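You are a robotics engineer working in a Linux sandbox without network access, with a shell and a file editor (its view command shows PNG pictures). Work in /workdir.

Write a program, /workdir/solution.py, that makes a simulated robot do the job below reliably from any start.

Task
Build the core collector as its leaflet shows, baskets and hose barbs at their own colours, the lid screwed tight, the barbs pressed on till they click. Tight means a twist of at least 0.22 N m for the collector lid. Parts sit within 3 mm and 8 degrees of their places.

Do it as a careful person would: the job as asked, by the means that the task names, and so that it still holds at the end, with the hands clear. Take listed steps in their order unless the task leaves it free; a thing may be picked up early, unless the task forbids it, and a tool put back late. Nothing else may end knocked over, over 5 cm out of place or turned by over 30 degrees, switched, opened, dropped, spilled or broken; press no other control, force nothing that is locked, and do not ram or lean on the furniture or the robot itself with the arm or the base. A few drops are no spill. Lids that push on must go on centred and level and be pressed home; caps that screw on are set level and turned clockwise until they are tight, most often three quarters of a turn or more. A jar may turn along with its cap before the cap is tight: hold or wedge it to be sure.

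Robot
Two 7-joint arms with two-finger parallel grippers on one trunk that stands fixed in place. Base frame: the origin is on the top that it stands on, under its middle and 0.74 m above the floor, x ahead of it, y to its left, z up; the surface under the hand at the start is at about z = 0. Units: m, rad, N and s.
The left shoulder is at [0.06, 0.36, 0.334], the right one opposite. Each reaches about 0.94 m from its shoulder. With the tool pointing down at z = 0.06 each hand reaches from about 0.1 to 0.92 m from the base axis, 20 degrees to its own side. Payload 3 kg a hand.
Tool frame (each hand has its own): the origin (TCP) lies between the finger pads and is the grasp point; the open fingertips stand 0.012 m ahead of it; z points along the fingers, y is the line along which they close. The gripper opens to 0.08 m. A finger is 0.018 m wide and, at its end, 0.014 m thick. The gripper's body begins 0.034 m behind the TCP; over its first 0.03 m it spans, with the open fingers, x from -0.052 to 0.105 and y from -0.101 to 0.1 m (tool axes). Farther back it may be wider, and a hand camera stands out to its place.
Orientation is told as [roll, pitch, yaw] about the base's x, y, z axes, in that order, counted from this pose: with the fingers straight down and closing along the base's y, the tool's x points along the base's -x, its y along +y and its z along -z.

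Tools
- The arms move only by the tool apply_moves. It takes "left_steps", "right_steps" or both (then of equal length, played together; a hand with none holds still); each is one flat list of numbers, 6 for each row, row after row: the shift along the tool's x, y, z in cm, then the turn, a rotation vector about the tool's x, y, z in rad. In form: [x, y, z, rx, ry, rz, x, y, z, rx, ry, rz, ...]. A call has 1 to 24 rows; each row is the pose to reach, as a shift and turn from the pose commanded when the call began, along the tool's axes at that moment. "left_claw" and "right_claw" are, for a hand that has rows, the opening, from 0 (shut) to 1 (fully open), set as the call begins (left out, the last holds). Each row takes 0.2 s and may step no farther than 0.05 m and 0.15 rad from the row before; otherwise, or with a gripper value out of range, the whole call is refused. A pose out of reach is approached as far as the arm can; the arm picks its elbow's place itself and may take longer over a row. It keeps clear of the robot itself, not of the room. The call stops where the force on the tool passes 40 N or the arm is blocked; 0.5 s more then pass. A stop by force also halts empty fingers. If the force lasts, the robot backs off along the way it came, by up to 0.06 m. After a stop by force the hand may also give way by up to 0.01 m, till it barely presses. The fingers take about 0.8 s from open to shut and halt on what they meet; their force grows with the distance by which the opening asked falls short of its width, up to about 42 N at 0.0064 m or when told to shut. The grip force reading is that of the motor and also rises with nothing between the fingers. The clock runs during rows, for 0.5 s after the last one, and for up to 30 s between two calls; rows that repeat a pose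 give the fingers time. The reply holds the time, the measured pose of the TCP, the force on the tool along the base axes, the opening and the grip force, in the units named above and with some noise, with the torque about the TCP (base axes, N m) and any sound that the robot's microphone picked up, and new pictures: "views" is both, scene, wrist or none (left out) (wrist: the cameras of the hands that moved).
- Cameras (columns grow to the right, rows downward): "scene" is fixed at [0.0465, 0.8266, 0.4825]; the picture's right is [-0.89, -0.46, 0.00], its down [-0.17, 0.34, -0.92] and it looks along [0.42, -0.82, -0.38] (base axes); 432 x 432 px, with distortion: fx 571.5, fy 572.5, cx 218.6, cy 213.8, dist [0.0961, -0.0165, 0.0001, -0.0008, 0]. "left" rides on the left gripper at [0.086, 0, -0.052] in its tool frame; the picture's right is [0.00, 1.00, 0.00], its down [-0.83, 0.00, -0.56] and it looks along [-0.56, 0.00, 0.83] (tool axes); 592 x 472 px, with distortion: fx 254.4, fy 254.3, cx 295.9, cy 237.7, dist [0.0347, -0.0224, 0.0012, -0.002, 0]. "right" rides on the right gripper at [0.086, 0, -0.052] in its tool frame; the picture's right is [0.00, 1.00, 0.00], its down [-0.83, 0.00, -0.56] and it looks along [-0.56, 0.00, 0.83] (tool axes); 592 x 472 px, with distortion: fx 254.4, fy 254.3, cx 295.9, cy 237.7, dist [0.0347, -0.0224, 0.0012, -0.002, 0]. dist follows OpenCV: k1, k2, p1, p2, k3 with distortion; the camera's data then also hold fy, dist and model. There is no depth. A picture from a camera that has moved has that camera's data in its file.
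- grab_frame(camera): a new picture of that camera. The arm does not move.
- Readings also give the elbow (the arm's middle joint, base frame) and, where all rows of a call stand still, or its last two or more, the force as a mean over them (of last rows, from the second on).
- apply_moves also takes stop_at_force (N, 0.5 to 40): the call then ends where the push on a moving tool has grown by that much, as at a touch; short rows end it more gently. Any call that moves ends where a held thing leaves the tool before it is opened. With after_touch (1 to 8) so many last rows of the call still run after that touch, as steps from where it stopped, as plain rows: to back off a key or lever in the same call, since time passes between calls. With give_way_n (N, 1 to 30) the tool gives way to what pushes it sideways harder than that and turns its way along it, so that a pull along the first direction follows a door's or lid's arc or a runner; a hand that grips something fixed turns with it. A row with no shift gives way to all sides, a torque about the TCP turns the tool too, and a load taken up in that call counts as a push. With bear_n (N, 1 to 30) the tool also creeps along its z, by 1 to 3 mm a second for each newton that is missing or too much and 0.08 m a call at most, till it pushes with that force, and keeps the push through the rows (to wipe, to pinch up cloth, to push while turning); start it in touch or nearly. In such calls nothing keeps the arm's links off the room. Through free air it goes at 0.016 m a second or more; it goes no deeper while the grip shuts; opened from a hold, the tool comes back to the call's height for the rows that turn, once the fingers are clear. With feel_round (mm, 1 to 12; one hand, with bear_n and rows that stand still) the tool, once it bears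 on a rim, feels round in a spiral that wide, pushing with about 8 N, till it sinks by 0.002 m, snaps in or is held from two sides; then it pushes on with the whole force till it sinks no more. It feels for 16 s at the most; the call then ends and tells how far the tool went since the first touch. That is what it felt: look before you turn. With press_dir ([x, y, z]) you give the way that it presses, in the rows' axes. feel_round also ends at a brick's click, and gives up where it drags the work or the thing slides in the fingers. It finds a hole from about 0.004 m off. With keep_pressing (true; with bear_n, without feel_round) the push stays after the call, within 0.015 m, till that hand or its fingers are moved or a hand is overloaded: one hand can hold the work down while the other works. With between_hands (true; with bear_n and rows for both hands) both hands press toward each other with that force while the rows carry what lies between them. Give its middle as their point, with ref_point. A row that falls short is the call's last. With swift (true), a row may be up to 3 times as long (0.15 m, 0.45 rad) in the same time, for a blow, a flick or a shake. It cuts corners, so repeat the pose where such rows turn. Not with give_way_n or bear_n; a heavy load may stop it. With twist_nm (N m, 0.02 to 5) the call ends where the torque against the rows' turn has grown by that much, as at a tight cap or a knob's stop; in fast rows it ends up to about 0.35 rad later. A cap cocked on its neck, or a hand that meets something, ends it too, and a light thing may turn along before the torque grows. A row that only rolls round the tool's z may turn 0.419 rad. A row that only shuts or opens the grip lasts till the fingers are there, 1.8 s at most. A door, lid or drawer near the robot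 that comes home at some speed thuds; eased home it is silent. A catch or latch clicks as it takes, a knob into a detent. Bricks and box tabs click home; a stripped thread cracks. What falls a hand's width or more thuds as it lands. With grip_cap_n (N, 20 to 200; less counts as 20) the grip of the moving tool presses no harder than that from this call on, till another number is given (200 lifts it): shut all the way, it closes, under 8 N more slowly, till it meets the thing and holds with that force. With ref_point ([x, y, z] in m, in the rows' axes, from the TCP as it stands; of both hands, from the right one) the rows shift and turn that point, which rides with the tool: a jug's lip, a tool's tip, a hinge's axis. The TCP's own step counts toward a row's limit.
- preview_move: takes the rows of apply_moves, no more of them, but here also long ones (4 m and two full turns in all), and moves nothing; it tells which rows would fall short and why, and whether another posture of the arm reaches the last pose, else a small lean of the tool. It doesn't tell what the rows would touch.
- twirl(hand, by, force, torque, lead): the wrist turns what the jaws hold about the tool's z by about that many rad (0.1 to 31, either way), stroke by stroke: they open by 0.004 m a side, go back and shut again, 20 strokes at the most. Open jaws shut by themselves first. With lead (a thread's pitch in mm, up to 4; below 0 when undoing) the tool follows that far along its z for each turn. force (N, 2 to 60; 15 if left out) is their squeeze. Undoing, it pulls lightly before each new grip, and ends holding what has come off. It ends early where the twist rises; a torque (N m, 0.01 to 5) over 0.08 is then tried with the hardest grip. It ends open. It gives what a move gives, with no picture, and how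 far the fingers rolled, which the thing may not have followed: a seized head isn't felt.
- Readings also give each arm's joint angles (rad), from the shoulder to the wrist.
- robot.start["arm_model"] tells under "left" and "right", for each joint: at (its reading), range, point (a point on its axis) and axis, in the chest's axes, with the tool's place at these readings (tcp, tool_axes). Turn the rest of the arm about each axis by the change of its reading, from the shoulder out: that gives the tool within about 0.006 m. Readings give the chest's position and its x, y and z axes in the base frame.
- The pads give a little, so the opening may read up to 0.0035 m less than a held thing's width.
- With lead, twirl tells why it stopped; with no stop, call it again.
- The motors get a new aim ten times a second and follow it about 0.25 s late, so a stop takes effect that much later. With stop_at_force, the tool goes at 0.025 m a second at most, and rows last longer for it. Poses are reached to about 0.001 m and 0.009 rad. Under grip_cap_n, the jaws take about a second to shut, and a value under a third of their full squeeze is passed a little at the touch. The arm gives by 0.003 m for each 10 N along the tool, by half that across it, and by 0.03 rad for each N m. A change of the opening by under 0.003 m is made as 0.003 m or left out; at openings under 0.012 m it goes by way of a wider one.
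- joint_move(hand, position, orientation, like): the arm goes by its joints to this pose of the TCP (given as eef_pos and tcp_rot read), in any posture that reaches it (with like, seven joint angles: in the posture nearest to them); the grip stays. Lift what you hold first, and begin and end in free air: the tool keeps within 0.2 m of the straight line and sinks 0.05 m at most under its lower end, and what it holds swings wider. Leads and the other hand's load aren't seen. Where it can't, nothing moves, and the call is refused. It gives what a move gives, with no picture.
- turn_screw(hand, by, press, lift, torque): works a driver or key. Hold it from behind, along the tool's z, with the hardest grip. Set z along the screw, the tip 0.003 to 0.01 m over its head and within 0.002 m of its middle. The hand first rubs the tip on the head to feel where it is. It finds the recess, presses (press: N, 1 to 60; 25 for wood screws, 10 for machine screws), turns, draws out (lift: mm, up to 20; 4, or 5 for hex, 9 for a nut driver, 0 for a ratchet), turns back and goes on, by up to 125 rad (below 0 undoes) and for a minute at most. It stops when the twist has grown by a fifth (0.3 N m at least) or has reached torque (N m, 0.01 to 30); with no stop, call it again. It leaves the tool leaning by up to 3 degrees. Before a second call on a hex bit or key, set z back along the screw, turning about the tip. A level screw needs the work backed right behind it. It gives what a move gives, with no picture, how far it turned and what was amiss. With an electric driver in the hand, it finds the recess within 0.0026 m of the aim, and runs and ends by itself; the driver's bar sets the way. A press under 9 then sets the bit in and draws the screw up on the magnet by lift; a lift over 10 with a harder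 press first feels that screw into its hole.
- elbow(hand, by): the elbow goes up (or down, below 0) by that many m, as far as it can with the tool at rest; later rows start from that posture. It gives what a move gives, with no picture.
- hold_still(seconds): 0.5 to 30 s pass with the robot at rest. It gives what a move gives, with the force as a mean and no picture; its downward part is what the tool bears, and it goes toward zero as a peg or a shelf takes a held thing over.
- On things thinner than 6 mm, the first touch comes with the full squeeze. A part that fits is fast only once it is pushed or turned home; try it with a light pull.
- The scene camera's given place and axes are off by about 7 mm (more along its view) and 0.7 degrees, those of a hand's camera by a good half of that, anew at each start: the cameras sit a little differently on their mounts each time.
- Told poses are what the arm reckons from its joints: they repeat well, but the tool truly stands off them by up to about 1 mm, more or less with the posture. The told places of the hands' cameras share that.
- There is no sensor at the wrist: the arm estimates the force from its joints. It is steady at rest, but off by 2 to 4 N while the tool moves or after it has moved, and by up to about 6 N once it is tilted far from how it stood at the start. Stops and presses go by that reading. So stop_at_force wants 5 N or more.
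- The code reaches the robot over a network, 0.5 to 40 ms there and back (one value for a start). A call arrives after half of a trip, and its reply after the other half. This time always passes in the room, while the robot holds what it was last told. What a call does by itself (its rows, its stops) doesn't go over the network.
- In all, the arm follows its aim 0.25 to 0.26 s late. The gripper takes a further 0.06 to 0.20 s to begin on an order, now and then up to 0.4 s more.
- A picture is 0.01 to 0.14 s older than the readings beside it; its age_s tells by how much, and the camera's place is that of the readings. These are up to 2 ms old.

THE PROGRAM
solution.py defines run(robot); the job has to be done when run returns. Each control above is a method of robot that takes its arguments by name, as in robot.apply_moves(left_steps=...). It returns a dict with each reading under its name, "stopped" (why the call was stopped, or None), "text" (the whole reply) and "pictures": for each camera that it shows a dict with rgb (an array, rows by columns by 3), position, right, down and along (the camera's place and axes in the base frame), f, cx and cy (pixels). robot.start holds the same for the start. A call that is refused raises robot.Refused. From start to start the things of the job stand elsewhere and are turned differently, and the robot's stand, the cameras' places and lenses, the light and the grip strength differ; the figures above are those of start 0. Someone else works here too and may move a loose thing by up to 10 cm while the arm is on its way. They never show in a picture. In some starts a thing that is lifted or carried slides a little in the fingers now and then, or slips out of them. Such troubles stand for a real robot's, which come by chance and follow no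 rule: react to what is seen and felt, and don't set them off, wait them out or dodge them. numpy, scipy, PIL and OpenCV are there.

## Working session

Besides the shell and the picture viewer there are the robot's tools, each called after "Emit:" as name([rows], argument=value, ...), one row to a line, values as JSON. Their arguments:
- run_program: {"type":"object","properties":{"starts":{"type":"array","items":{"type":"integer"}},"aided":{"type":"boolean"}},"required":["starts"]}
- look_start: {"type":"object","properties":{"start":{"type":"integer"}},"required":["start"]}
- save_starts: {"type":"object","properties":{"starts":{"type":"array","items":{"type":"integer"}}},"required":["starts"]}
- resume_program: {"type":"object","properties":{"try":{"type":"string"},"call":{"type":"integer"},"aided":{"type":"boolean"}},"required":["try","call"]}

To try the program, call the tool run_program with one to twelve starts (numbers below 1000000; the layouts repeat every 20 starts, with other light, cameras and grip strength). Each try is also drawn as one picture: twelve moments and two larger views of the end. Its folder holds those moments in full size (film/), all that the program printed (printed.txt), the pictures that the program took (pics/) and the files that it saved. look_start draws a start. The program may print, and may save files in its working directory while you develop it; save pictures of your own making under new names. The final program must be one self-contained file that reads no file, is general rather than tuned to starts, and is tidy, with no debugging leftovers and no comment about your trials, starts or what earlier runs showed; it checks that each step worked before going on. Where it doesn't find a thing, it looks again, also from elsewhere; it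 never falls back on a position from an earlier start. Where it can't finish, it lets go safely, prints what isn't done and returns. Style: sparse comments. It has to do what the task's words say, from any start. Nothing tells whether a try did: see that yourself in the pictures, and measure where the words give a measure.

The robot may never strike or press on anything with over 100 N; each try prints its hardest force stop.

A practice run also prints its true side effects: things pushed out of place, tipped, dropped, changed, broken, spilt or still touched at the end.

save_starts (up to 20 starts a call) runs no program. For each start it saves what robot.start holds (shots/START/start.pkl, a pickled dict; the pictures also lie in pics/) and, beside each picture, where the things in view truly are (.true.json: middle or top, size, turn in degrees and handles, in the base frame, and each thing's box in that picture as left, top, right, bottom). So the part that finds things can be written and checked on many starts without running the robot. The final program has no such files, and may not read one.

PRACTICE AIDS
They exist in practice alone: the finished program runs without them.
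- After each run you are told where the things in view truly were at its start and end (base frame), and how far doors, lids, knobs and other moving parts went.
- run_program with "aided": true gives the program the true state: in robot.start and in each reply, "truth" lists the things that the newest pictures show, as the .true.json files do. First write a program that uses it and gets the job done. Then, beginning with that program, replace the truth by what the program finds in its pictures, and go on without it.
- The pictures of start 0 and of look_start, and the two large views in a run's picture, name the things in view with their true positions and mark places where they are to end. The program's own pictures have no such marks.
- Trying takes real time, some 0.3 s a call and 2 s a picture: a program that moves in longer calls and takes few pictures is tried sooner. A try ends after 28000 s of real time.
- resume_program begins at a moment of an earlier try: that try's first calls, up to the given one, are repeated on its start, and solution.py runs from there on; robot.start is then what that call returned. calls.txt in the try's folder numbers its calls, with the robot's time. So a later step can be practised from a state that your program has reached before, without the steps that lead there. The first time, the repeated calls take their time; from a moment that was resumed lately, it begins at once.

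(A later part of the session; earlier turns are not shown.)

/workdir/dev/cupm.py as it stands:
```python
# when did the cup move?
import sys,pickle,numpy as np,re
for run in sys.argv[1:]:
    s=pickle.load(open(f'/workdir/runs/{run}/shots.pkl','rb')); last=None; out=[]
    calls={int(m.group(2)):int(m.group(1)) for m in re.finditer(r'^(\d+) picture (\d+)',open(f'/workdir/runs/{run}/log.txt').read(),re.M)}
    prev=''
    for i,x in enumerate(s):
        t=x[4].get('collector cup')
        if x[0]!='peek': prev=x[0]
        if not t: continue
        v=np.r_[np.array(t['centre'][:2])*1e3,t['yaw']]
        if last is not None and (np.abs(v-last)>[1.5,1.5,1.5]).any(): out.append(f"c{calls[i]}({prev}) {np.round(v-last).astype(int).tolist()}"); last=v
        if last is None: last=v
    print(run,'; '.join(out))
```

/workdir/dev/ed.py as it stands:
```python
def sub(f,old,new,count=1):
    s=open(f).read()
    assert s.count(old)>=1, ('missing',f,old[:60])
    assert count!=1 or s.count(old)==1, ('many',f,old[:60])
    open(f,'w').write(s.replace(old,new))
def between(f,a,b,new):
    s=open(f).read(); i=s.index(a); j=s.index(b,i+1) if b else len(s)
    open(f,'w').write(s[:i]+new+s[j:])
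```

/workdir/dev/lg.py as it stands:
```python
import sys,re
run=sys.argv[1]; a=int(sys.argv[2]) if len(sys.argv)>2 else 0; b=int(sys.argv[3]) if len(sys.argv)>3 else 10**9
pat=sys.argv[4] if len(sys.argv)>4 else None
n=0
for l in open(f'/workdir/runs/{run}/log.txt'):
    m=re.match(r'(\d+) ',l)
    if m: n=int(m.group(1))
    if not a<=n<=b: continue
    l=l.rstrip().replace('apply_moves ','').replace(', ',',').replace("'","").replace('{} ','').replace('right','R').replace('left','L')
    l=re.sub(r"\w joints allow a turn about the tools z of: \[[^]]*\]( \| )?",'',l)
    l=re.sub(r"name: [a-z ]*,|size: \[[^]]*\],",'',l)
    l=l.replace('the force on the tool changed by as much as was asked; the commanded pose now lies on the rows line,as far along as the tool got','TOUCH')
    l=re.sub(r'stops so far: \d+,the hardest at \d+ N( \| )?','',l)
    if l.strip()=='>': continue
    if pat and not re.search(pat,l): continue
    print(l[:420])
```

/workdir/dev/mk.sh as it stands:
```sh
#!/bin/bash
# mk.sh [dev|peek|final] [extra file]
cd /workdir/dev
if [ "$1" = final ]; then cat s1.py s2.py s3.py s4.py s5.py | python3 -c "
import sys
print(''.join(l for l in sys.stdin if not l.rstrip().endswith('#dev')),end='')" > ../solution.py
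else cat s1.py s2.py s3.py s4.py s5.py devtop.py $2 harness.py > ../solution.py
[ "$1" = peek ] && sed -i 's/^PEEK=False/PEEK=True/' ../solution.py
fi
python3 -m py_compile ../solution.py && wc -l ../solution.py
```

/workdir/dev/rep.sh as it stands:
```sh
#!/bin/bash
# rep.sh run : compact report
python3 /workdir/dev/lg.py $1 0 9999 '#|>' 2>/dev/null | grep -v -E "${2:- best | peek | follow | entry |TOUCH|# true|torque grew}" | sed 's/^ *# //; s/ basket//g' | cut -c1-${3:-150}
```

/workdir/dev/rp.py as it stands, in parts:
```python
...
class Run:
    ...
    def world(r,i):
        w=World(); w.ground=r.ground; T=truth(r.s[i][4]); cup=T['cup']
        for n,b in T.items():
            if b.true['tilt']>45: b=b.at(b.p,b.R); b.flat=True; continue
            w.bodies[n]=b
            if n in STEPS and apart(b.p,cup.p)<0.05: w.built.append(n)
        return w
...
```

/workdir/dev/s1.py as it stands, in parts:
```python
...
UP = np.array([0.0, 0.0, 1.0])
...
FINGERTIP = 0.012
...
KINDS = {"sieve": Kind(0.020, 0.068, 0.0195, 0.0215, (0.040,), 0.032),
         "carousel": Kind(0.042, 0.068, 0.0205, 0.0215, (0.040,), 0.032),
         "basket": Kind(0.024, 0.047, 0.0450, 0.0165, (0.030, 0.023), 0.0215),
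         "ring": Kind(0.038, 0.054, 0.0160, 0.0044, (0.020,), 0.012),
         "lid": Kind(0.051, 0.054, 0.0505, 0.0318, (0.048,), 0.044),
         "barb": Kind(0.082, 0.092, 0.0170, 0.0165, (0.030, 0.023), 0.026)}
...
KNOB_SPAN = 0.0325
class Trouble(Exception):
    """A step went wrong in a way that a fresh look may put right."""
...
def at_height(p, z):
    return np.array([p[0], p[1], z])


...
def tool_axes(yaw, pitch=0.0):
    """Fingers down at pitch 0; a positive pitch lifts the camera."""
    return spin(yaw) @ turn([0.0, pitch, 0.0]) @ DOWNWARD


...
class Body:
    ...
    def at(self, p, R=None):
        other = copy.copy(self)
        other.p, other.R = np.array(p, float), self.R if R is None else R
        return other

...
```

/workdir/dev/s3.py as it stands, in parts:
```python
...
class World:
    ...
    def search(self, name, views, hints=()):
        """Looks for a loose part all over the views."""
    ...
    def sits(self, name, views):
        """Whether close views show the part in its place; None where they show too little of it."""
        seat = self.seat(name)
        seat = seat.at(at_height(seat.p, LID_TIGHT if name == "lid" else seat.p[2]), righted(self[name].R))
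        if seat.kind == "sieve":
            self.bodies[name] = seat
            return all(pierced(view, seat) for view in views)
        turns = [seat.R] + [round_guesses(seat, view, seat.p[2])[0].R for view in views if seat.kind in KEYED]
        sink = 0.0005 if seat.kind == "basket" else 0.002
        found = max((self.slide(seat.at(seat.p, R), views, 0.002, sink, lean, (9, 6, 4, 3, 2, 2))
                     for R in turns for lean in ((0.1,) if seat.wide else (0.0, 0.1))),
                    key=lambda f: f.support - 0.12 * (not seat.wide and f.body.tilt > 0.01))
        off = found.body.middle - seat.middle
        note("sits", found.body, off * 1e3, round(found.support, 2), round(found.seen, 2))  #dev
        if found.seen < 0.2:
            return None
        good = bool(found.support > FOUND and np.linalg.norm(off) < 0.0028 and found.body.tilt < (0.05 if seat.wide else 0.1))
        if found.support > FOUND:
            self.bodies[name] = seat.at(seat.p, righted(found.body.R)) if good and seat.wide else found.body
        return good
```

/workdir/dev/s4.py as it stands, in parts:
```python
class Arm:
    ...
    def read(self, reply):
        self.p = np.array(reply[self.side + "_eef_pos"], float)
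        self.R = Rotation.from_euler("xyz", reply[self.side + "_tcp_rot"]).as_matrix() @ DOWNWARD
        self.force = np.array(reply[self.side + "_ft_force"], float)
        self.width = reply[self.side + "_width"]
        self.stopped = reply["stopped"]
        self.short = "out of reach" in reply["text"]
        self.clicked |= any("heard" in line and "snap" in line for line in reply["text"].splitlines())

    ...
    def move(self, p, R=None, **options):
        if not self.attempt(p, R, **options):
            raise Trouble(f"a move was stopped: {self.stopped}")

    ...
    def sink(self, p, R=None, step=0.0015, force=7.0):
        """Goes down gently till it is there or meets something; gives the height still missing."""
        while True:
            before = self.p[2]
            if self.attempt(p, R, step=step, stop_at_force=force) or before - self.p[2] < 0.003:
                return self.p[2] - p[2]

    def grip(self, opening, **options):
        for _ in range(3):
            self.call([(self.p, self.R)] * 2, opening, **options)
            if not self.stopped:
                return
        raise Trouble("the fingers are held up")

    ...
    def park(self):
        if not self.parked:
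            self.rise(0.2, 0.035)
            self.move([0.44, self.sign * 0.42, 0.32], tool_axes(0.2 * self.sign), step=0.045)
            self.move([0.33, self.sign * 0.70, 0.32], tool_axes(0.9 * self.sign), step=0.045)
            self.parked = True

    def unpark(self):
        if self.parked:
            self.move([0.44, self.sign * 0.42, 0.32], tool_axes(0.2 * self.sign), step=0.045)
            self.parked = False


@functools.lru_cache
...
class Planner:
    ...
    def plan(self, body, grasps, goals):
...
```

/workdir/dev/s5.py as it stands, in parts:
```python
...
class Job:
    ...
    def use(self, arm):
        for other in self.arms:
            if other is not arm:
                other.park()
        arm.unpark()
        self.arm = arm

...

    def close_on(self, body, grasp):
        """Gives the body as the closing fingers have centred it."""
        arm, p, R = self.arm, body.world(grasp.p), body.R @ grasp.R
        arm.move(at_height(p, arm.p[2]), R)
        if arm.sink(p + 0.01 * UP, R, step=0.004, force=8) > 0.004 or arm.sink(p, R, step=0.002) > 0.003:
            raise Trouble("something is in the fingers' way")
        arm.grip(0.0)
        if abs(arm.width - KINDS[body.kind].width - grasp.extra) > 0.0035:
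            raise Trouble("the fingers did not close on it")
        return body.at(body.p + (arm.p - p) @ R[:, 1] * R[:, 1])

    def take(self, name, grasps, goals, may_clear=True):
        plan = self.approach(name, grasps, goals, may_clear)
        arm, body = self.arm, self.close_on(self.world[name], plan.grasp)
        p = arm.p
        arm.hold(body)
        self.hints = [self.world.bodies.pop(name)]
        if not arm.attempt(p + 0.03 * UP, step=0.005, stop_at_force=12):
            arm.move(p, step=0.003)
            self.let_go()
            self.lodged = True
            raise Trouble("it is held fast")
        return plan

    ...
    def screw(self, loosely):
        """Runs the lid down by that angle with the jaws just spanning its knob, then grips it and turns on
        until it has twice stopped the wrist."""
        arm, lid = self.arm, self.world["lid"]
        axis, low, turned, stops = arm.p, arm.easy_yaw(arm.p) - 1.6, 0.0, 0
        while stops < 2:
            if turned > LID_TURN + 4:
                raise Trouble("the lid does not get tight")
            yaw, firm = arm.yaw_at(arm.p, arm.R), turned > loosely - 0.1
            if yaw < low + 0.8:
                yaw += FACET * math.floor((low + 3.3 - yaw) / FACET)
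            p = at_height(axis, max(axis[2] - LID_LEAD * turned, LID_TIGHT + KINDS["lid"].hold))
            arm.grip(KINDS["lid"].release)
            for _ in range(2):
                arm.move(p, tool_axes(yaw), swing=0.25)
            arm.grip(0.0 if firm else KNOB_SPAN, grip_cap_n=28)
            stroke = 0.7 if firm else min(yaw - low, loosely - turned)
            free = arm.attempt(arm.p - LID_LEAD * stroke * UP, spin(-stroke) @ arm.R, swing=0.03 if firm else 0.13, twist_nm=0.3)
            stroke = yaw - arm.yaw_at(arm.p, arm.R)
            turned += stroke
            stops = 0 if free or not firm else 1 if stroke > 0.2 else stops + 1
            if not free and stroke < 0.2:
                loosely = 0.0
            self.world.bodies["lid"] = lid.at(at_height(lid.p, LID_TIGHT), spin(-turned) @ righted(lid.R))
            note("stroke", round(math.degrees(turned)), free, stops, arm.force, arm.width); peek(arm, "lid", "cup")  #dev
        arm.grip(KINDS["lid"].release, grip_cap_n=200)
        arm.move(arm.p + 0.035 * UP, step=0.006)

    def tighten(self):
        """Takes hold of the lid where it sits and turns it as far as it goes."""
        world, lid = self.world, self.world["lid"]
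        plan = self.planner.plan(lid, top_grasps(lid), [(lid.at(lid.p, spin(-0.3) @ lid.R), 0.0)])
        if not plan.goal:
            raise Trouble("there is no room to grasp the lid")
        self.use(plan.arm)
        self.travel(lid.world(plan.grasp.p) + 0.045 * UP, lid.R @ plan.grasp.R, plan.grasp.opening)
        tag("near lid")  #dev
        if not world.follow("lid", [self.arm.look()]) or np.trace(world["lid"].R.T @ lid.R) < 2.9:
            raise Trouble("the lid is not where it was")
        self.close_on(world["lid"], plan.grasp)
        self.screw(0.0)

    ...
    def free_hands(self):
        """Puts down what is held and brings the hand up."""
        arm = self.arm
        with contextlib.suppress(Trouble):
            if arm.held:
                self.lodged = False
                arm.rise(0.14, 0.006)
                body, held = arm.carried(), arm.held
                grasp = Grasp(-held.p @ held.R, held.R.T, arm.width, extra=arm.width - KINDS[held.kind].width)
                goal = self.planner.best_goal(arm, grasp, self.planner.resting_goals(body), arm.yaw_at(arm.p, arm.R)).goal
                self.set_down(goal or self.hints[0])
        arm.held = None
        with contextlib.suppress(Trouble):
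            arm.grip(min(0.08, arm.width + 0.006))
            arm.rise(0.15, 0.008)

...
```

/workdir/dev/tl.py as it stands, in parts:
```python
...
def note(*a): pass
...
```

```bash
cd /workdir/dev && python3 cupm.py 025_start{5,19,3,6,10,11,18}; python3 seg.py 025_start6 "near lid" "TROUBLE" -2 | cut -c1-220 | head -24; for s in 19 3; do grep -B4 -A1 "hardest" ../runs/025_start$s/log.txt | head -8 | sed 's/apply_moves //; s/ q\[.*//' | cut -c1-200; done; ./rep.sh 025_start5 | grep -E "stroke|plan lid|sits lid|sunk lid|TROUBLE|sits green\("
```

```text
025_start5 c539(over lid) [-2, 2, 1]; c552(over lid) [2, -1, 1]
025_start19 
025_start3 
025_start6 c742(near lid) [1, 2, 0]
025_start10 c573(over lid) [-1, -2, 0]; c579(over lid) [0, -2, 0]
025_start11 
025_start18 
730 picture 146 left near lid
# follow lid(269.5,49.9,46.0 t0 y0 |e -0.5,-0.1,0.0 T0 Y0) 0.69 0.64
731 L rows1 p[270.0,49.7,141.4] r[-0.002,0.007,-1.173] F[1.4,0.0,-1.6] M[-0.1,0.04,-0.11] w0.0479 g0.1
732 L rows9 {f8} p[268.9,49.3,106.9] r[-0.002,0.0,-1.173] F[1.3,-0.4,0.8] M[0.11,0.0,-0.02] w0.0479 g0.1
733 L rows6 {f7.0} p[269.2,50.3,96.5] r[0.007,0.0,-1.183] F[2.6,0.3,0.5] M[-0.02,0.2,-0.08] w0.0479 g0.0
734 L rows2 {claw: 0.0} p[270.0,50.9,96.1] r[-0.002,0.0,-1.178] F[4.0,0.0,-0.3] M[-0.34,0.9,0.23] w0.0311 g42.0
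> STOP2 the force on the tool passed its limit at 45 N (the readings are from after the stop); the commanded pose is now the measured one
735 L rows2 {claw: 0.0} p[270.5,51.2,95.9] r[-0.004,0.002,-1.18] F[5.3,2.0,1.2] M[0.04,0.62,-0.03] w0.0311 g41.5
> STOP1 the force on the tool passed its limit at 49 N (the readings are from after the stop); the commanded pose is now the measured one
736 L rows2 {claw: 0.0} p[271.1,51.4,95.9] r[-0.012,0.003,-1.178] F[4.5,-1.2,-4.9] M[-0.12,-0.19,-0.29] w0.0311 g42.2
> STOP1 the force on the tool passed its limit at 42 N (the readings are from after the stop); the commanded pose is now the measured one
# TROUBLE last check of the lid the fingers are held up
   # entry ring(269.7,-0.3,55.6 t0 |e 0.7,-0.3,-0.4 T0) aim [270.3,-0.3,55.0]
450 picture 102 left peek
   # peek ring(269.7,-0.3,55.6 t0 |e 0.7,-0.3,-0.4 T0)
451 t677.9 left rows6 {'stop_at_force': 7} p[0.3003, 0.0535, 0.0666] r[-0.002, -0.002, -0.565] F[-0.3, -0.4, -1.7] M[0.13, -0.1, 0.04] w0.0048 g31.0
      > left joints allow a turn about the tool's z of: [4.887, -2.618] | stops so far: 1, the hardest at 40 N | stopped in row 6 (left hand): the force on the tool passed its limit at 40 N (the readi
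452 t678.8 left rows3 {'stop_at_force': 7} p[0.3003, 0.0535, 0.0666] r[-0.004, -0.002, -0.565] F[-0.4, -0.4, -1.2] M[0.2, -0.09, -0.01] w0.0048 g31.3
      > left joints allow a turn about the tool's z of: [4.887, -2.618] | stops so far: 1, the hardest at 40 N | stopped in row 2 (left hand): the force on the tool changed by as much as was asked; th
   # sunk ring(270.3,-0.6,51.1 t0 |e 0.3,-0.6,0.1 T0) [-0.4,-0.4,-1.2]
659 t980.5 right rows1 {} p[0.2701, -0.045, 0.1282] r[0.004, -0.003, 2.351] F[-1.1, -0.7, 13.9] M[-0.09, 0.14, 0.0] w0.0 g30.6
      > right joints allow a turn about the tool's z of: [4.189, -2.094]
   # pressed [0.7,1.6,1.2] [-1.1,-0.7,13.9] False
660 t981.6 right rows1 {} p[0.2699, -0.0458, 0.1272] r[0.005, -0.002, 2.351] F[0.1, -0.4, 1.1] M[-0.16, -0.01, -0.08] w0.0 g0.2
      > right joints allow a turn about the tool's z of: [4.189, -2.094] | heard: snap | stops so far: 1, the hardest at 40 N | stopped in row 1 (right hand): the force on the tool passed its limit at
   # pressed [0.5,0.8,0.2] [0.1,-0.4,1.1] True
661 t983.5 right rows7 {} p[0.2699, -0.0453, 0.1524] r[0.005, -0.003, 2.351] F[-0.2, 0.5, -2.3] M[-0.02, -0.11, 0.08] w0.0 g0.1
      > right joints allow a turn about the tool's z of: [4.189, -2.094] | stops so far: 1, the hardest at 40 N
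sits green(269.6,81.1,24.1 t6 |e -0.8,-2.5,-0.1 T0) [0.4,-2.6,-0.1] 0.88 0.38
TROUBLE green it does not sit R
sits green(268.9,85.7,24.1 t0 |e -1.1,-0.3,0.1 T0) [0.1,-0.5,0.1] 0.81 0.38
plan lid(417.5,-175.0,8.0 t0 y-169 |e -0.5,-0.0,0.0 T0 Y-170) L 0.6 [0.0,0.0,50.5] 0.048 goal [269.9,50.0,51.0]
sunk lid(269.0,51.5,51.2 t0 y-174 |e -0.0,0.4,0.2 T0 Y-174) [-2.2,2.0,-0.6]
stroke 131 True 0 [0.6,-0.8,1.1] 0.033
stroke 311 True 0 [-3.3,-3.0,-1.3] 0.032
stroke 491 True 0 [0.0,-0.6,2.0] 0.033
stroke 524 True 0 [0.3,-2.3,1.5] 0.032
stroke 564 True 0 [5.3,-0.7,1.1] 0.032
stroke 576 False 1 [-0.7,0.9,3.1] 0.032
stroke 577 False 2 [0.0,0.6,0.6] 0.032
sits lid(268.5,50.7,45.6 t0 y-25 |e -0.6,-0.3,-0.4 T0 Y-25) [-0.3,-0.3,-0.4] 0.73 0.81
stroke 1 False 1 [0.1,0.9,-0.6] 0.031
stroke 1 False 2 [-0.2,2.0,0.5] 0.031
```

```bash
cd /workdir/dev && grep -B3 "out of reach, approached" ../runs/025_start11/log.txt | grep -E "apply_moves|out of reach|# plan|detour" | sed 's/apply_moves //; s/ F\[.* q/ q/; s/| [lr].* joints allow.*//' | cut -c1-200; ./rep.sh 025_start11 | grep -B2 "TROUBLE purple" | cut -c1-140; python3 seg.py 025_start18 "plan red" "TROUBLE" | tail -12 | cut -c1-170; grep -c detour ../runs/025*/log.txt
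```

```text
279 t435.1 right rows21 {} p[0.3362, 0.3093, 0.1314] r[-0.007, -0.007, 2.951] q[-1.6, -0.8, 2.7, 1.4, 0.4, 1.0, -2.0]
280 t435.9 right rows1 {} p[0.3346, 0.3095, 0.1308] r[0.0, -0.002, 2.958] q[-1.6, -0.8, 2.7, 1.4, 0.4, 1.0, -2.0]
      > right hand out of reach, approached as far as the arm can: row 1 (row 1: the arm would meet the other arm; short by 0.005 m and 0.017 rad) 
321 t514.2 right rows2 {} p[0.3359, 0.3089, 0.1301] r[-0.002, -0.002, -0.181] q[-1.7, -0.8, 2.8, 1.4, 0.3, 1.0, 1.2]
322 t514.9 right rows1 {} p[0.3358, 0.3091, 0.1301] r[-0.002, -0.003, -0.18] q[-1.7, -0.8, 2.8, 1.4, 0.3, 1.0, 1.2]
      > right hand out of reach, approached as far as the arm can: row 1 (row 1: the arm would meet the other arm; short by 0.006 m and 0.0 rad) 
plan purple(380.5,206.9,16.4 t90 |e 1.4,0.5,-0.6 T90) R 2.4 [-4.9,0.0,23.0] 0.03 goal [307.6,314.2,16.4]
      > R hand out of reach,approached as far as the arm can: row 1 (row 1: the arm would meet the other arm; short by 0.005 m and 0.017 rad
TROUBLE purple a pose is out of reach
--
plan purple(405.0,311.1,16.4 t90 |e -1.0,0.2,-0.6 T90) R 4.9 [-4.9,0.0,23.0] 0.03 goal [307.6,314.2,16.4]
      > R hand out of reach,approached as far as the arm can: row 1 (row 1: the arm would meet the other arm; short by 0.006 m and 0.0 rad) 
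TROUBLE purple a pose is out of reach
216 R rows1 {v} p[372.5,-33.0,150.9] r[0.002,0.003,-2.835] F[-0.8,0.6,-0.5] M[0.08,-0.15,0.03] w0.0296 g0.1
216 picture 53 right near red
217 R rows4 p[372.2,-33.1,84.0] r[-0.002,-0.007,-2.835] F[-0.4,1.5,0.1] M[0.04,0.03,0.04] w0.0296 g0.0
218 R rows1 {v} p[372.2,-33.2,84.2] r[-0.002,-0.007,-2.835] F[-0.6,1.5,0.4] M[0.05,0.02,0.04] w0.0296 g0.0
218 picture 54 right near red
# best red(361.4,-36.6,16.4 t90 |e -0.7,-0.7,-0.6 T90) 0.99
# best red(361.4,-36.7,16.4 t90 |e -0.6,-0.7,-0.6 T90) 0.99
219 R rows1 p[372.1,-33.3,84.2] r[-0.003,0.005,-2.834] F[-0.5,1.4,-0.6] M[-0.06,-0.21,-0.07] w0.0296 g0.1
220 R rows14 {f8} p[371.3,-33.0,31.6] r[0.0,0.002,-2.828] F[-0.3,1.0,0.2] M[-0.13,-0.05,0.09] w0.0296 g0.1
221 R rows6 {f7.0} p[372.2,-33.0,29.0] r[0.0,0.002,-2.829] F[1.0,0.4,1.4] M[0.09,-0.01,-0.04] w0.0296 g0.1
> STOP4 TOUCH
# TROUBLE red something is in the fingers way
../runs/025_start10/log.txt:0
../runs/025_start11/log.txt:0
../runs/025_start18/log.txt:0
../runs/025_start19/log.txt:0
../runs/025_start3/log.txt:0
../runs/025_start5/log.txt:0
../runs/025_start6/log.txt:0
```

```bash
cd /workdir/dev && python3 - <<'EOF'
import re,glob,numpy as np
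for f in sorted(glob.glob('/workdir/runs/019_*/log.txt'))+sorted(glob.glob('/workdir/runs/025_*/log.txt')):
    L=open(f).read().split('\n'); out=''; q={}
    for l in L:
        m=re.search(r'apply_moves (left|right).* q(\[.*\])',l)
        if m: q[m.group(1)]=eval(m.group(2))
        m=re.search(r'# plan .*\) (left|right) ',l)
        if m and m.group(1) in q: x=q[m.group(1)]; out+=(m.group(1)[0].upper() if abs(x[2])>1.6 else '.')
    print(f.split('/')[3],out)
EOF
grep -n "apply_moves right" ../runs/025_start11/log.txt | sed -n 150,215p | sed -E 's/.*:([0-9]+) t.* (p\[[^]]*\]).* (q\[.*\])/\1 \2 \3/' | awk 'NR%4==0'
```

```text
019_start1 .............
019_start12 ................
019_start13 ..................
019_start14 ...............
019_start15 .............R
019_start16 .......................
019_start17 ............
019_start19 ......................
019_start2 ...................
019_start4 ...............
019_start5 .............R.R
019_start9 ...............
025_start10 ..........R..............
025_start11 ........RR......R..R.......
025_start18 .............RR..RR.RR
025_start19 ....RRR...R...R.R..LR
025_start3 .......RRR......LRRR
025_start5 .............L..LL.....R
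025_start6 ..........RRRL...RR.RR.
182 p[0.2851, 0.1688, 0.0535] q[0.3, 0.8, 0.9, 2.0, -1.0, 0.8, -0.0]
186 p[0.3017, 0.0338, 0.1311] q[-0.3, 0.5, 1.3, 2.5, -0.8, 0.7, -0.2]
190 p[0.3012, 0.0329, 0.1022] q[-0.2, 0.5, 1.1, 2.5, -0.9, 0.6, -0.2]
195 p[0.3021, 0.0333, 0.0694] q[-0.1, 0.6, 1.0, 2.4, -1.0, 0.6, -0.1]
200 p[0.3018, 0.0331, 0.1253] q[-0.3, 0.5, 1.2, 2.5, -0.8, 0.7, -0.2]
204 p[0.3014, 0.0331, 0.125] q[-0.1, 0.3, 1.1, 2.5, -0.5, 0.5, 0.8]
208 p[0.3911, 0.0296, 0.1577] q[-0.3, 0.4, 1.1, 2.3, -0.6, 0.7, 0.2]
212 p[0.3907, 0.0299, 0.0928] q[-0.1, 0.6, 0.9, 2.3, -0.8, 0.6, 0.4]
216 p[0.3907, 0.0291, 0.083] q[-0.1, 0.6, 0.9, 2.3, -0.8, 0.6, 0.4]
220 p[0.3993, -0.1744, 0.3112] q[-1.6, 0.6, 2.1, 2.4, -0.3, 1.4, 0.8]
262 p[0.4402, -0.4183, 0.3199] q[-2.1, 0.9, 2.2, 2.5, -0.8, 1.3, 0.7]
266 p[0.359, 0.2005, 0.0855] q[-1.4, -0.8, 2.4, 1.8, 0.7, 0.8, 0.4]
270 p[0.3586, 0.2, 0.1497] q[-1.3, -0.7, 2.4, 1.9, 0.6, 0.9, 0.4]
274 p[0.359, 0.2008, 0.0313] q[-1.5, -0.9, 2.5, 1.8, 0.8, 0.7, 0.3]
278 p[0.3593, 0.1997, 0.1301] q[-1.4, -0.7, 2.4, 1.9, 0.6, 0.9, 0.4]
282 p[0.3833, 0.3098, 0.1302] q[-1.7, -0.9, 2.6, 1.3, 0.5, 1.0, -2.2]
```

```bash
cd /workdir/dev && python3 - <<'EOF'
from ed import *
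sub('s4.py','''        self.width = reply[self.side + "_width"]
''','''        self.width = reply[self.side + "_width"]
        self.twisted = abs(reply[self.side + "_joint angles"][2]) > 1.6
''')
sub('s4.py','''            self.parked = True

''','''            self.parked = True
        if self.twisted:
            # With the upper arm rolled over, the elbow can't swing clear of the other arm.
            with contextlib.suppress(self.robot.Refused):
                self.read(self.robot.joint_move(hand=self.side, position=self.p.tolist(), orientation=[0.0, 0.0, 0.9 * self.sign],
                                                like=self.robot.start[self.side + "_joint angles"]))

''')
sub('s5.py','''            if other is not arm:
                other.park()
''','''            if other is not arm or arm.twisted:
                other.park()
''')
between('s5.py','    def close_on','    def take','''    def reach_down(self, body, grasp):
        arm, p, R = self.arm, body.world(grasp.p), body.R @ grasp.R
        arm.move(at_height(p, arm.p[2]), R)
        if arm.sink(p + 0.01 * UP, R, step=0.004, force=8) > 0.004 or arm.sink(p, R, step=0.002) > 0.003:
            raise Trouble("something is in the fingers' way")

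    def close_on(self, body, grasp):
        """Gives the body as the closing fingers have centred it."""
        arm = self.arm
        self.reach_down(body, grasp)
        arm.grip(0.0)
        if abs(arm.width - KINDS[body.kind].width - grasp.extra) > 0.0035:
            raise Trouble("the fingers did not close on it")
        return body.at(body.p + (arm.p - body.world(grasp.p)) @ arm.R[:, 1] * arm.R[:, 1])

''')
sub('s5.py','''        self.close_on(world["lid"], plan.grasp)
''','''        self.reach_down(world["lid"], plan.grasp)
''')
sub('s5.py','''            arm.grip(0.0 if firm else KNOB_SPAN, grip_cap_n=28)
''','''            arm.grip(0.0 if firm else KNOB_SPAN, grip_cap_n=28)
            if abs(arm.width - KINDS["lid"].width) > 0.0035:
                raise Trouble("the fingers did not close on the knob")
''')
sub('s5.py','''        arm.held = None
        with contextlib.suppress(Trouble):
            arm.grip(min(0.08, arm.width + 0.006))
''','''        with contextlib.suppress(Trouble):
            if arm.held:
                arm.sink(at_height(arm.p, FINGERTIP), step=0.003)
        arm.held = None
        with contextlib.suppress(Trouble):
            arm.grip(min(0.08, arm.width + 0.006), grip_cap_n=200)
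''')
sub('s3.py','f.support - 0.12 * (not','f.support - 0.2 * (not')
EOF
cat > e14.py <<'EOF'
def run(robot):
    arm=Arm(robot,'right'); robot.start['right_joint angles']=[0.223, -0.262, 0.138, 2.33, 0.04, 1.07, 0.339]
    arm.park(); note(arm.twisted); arm.unpark(); arm.move([0.336,0.31,0.13],tool_axes(2.95-math.tau)); arm.move([0.3076,0.314,0.13])
EOF
./mk.sh dev e14.py
```

```text
1560 ../solution.py
```

Emit:
resume_program(try="025_start11", call=262, aided=true)

```text
start 11: the program ran to its end; ended at 422 s after 7 calls; force stops 0; side effects: none; picture: runs/026_start11/film.png
truly, at the start (base frame, m): sieve disc middle [0.257, 0.334, 0.019], turned 2.0 degrees; basket carousel middle [0.448, 0.268, 0.02], turned -89.0 degrees; red core basket middle [0.39, 0.03, 0.031], turned -90.0 degrees; orange core basket middle [0.284, 0.169, 0.031], turned 38.0 degrees; yellow core basket middle [0.309, -0.063, 0.031], turned -51.0 degrees; green core basket middle [0.39, 0.11, 0.031], turned -90.0 degrees; blue core basket middle [0.39, -0.01, 0.031], turned -90.0 degrees; purple core basket middle [0.39, 0.07, 0.031], turned -90.0 degrees; seal ring middle [0.265, -0.155, 0.012], turned -90.0 degrees; collector lid middle [0.425, -0.155, 0.035], turned -90.0 degrees; vacuum hose barb middle [0.45, 0.08, 0.025], turned -90.0 degrees; probe hose barb middle [0.45, 0.02, 0.025], turned -90.0 degrees; yellow sorting bin middle [0.6, 0.445, 0.028], turned -90.0 degrees; core collector leaflet middle [0.62, 0.05, 0.133], turned -90.0 degrees; blue sorting bin middle [0.6, 0.6, 0.028], turned -90.0 degrees; core collector board middle [0.345, 0.05, 0.009], turned -90.0 degrees
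truly, at the end (base frame, m): sieve disc middle [0.27, 0.05, 0.031], turned 1.0 degrees; basket carousel middle [0.27, 0.05, 0.054], turned -90.0 degrees; red core basket middle [0.269, 0.014, 0.047], turned -76.0 degrees; orange core basket middle [0.301, 0.033, 0.047], turned 39.0 degrees; yellow core basket middle [0.301, 0.069, 0.047], turned -50.0 degrees; green core basket middle [0.327, 0.253, 0.017], turned -90.0 degrees; purple core basket middle [0.357, 0.2, 0.017], turned -74.0 degrees; seal ring middle [0.265, -0.155, 0.012], turned -90.0 degrees; collector lid middle [0.425, -0.155, 0.035], turned -90.0 degrees; vacuum hose barb middle [0.45, 0.08, 0.025], turned -90.0 degrees; probe hose barb middle [0.45, 0.02, 0.025], turned -90.0 degrees; collector cup middle [0.27, 0.05, 0.038], turned -90.0 degrees; core collector board middle [0.345, 0.05, 0.009], turned -90.0 degrees; yellow sorting bin middle [0.6, 0.445, 0.028], turned -90.0 degrees; core collector leaflet middle [0.62, 0.05, 0.133], turned -90.0 degrees; blue sorting bin middle [0.6, 0.6, 0.028], turned -90.0 degrees
```

```bash
cd /workdir; ls runs | tail -5; cat runs/026_start11/log.txt | tail -30; cd dev; cat mk.sh; wc -l s*.py
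```

```text
025_start19
025_start3
025_start5
025_start6
026_start11
1 t404.1 apply_moves right rows1 {} p[0.4396, -0.4203, 0.3198] r[0.004, 0.001, -0.202] F[-0.1, -1.7, -0.3] M[0.08, 0.09, -0.16] w0.0061 g0.1 q[-2.1, 0.9, 2.2, 2.5, -0.8, 1.3, 0.7]
      > right joints allow a turn about the tool's z of: [1.745, -4.538]
2 t406.2 apply_moves right rows7 {} p[0.33, -0.7019, 0.322] r[-0.003, -0.002, -0.895] F[-1.0, -0.8, 0.7] M[0.07, 0.07, -0.24] w0.0061 g0.0 q[-2.6, 1.0, 2.0, 2.4, -0.9, 1.5, 0.7]
      > right joints allow a turn about the tool's z of: [1.396, -4.538]
3 t412.1 joint_move right rows0 {'hand': 'right', 'position': [0.33, -0.7019, 0.322], 'orientation': [0.0, 0.0, -0.9], 'like': [0.223, -0.262, 0.138, 2.33, 0.04, 1.07, 0.339]} p[0.3301, -0.7017, 0.3223] r[-0.005, 0.004, -0.897] F[1.0, 0.0, -0.8] M[-0.02, 0.12, -0.18] w0.0061 g0.0 q[-0.4, -0.4, -0.5, 2.4, -0.2, 1.0, 0.2]
   # False
4 t414.8 apply_moves right rows7 {} p[0.441, -0.4207, 0.3207] r[-0.002, -0.007, -0.208] F[-2.5, -0.8, -0.6] M[-0.01, -0.16, -0.03] w0.0061 g0.0 q[0.0, -0.5, -0.2, 2.6, -0.1, 1.0, 0.1]
      > right joints allow a turn about the tool's z of: [2.967, -4.538]
5 t420.1 apply_moves right rows24 {} p[0.3365, 0.2808, 0.1399] r[0.004, -0.002, 2.831] F[0.1, -0.9, -0.9] M[0.08, 0.03, -0.19] w0.0061 g0.1 q[0.9, 0.7, 0.3, 1.6, -0.3, 0.9, -1.5]
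      > right joints allow a turn about the tool's z of: [4.014, -2.443]
6 t421.6 apply_moves right rows1 {} p[0.3361, 0.3105, 0.1295] r[-0.003, 0.002, 2.946] F[-0.6, -1.1, -0.9] M[0.07, 0.06, -0.03] w0.0061 g0.1 q[0.9, 0.8, 0.3, 1.4, -0.3, 0.9, -1.6]
      > right joints allow a turn about the tool's z of: [4.014, -2.269]
7 t422.3 apply_moves right rows1 {} p[0.3085, 0.314, 0.131] r[-0.005, 0.003, 2.95] F[1.5, -0.7, 0.5] M[-0.14, 0.29, -0.12] w0.0061 g0.0 q[1.0, 0.8, 0.3, 1.5, -0.3, 0.9, -1.6]
      > right joints allow a turn about the tool's z of: [0.349, -2.269]
#!/bin/bash
# mk.sh [dev|peek|final] [extra file]
cd /workdir/dev
if [ "$1" = final ]; then cat s1.py s2.py s3.py s4.py s5.py | python3 -c "
import sys
print(''.join(l for l in sys.stdin if not l.rstrip().endswith('#dev')),end='')" > ../solution.py
else cat s1.py s2.py s3.py s4.py s5.py devtop.py $2 harness.py > ../solution.py
[ "$1" = peek ] && sed -i 's/^PEEK=False/PEEK=True/' ../solution.py
fi
python3 -m py_compile ../solution.py && wc -l ../solution.py
  217 s1.py
  204 s2.py
  299 s3.py
  312 s4.py
  452 s5.py
   15 seg.py
    7 sh.py
 1506 total
```

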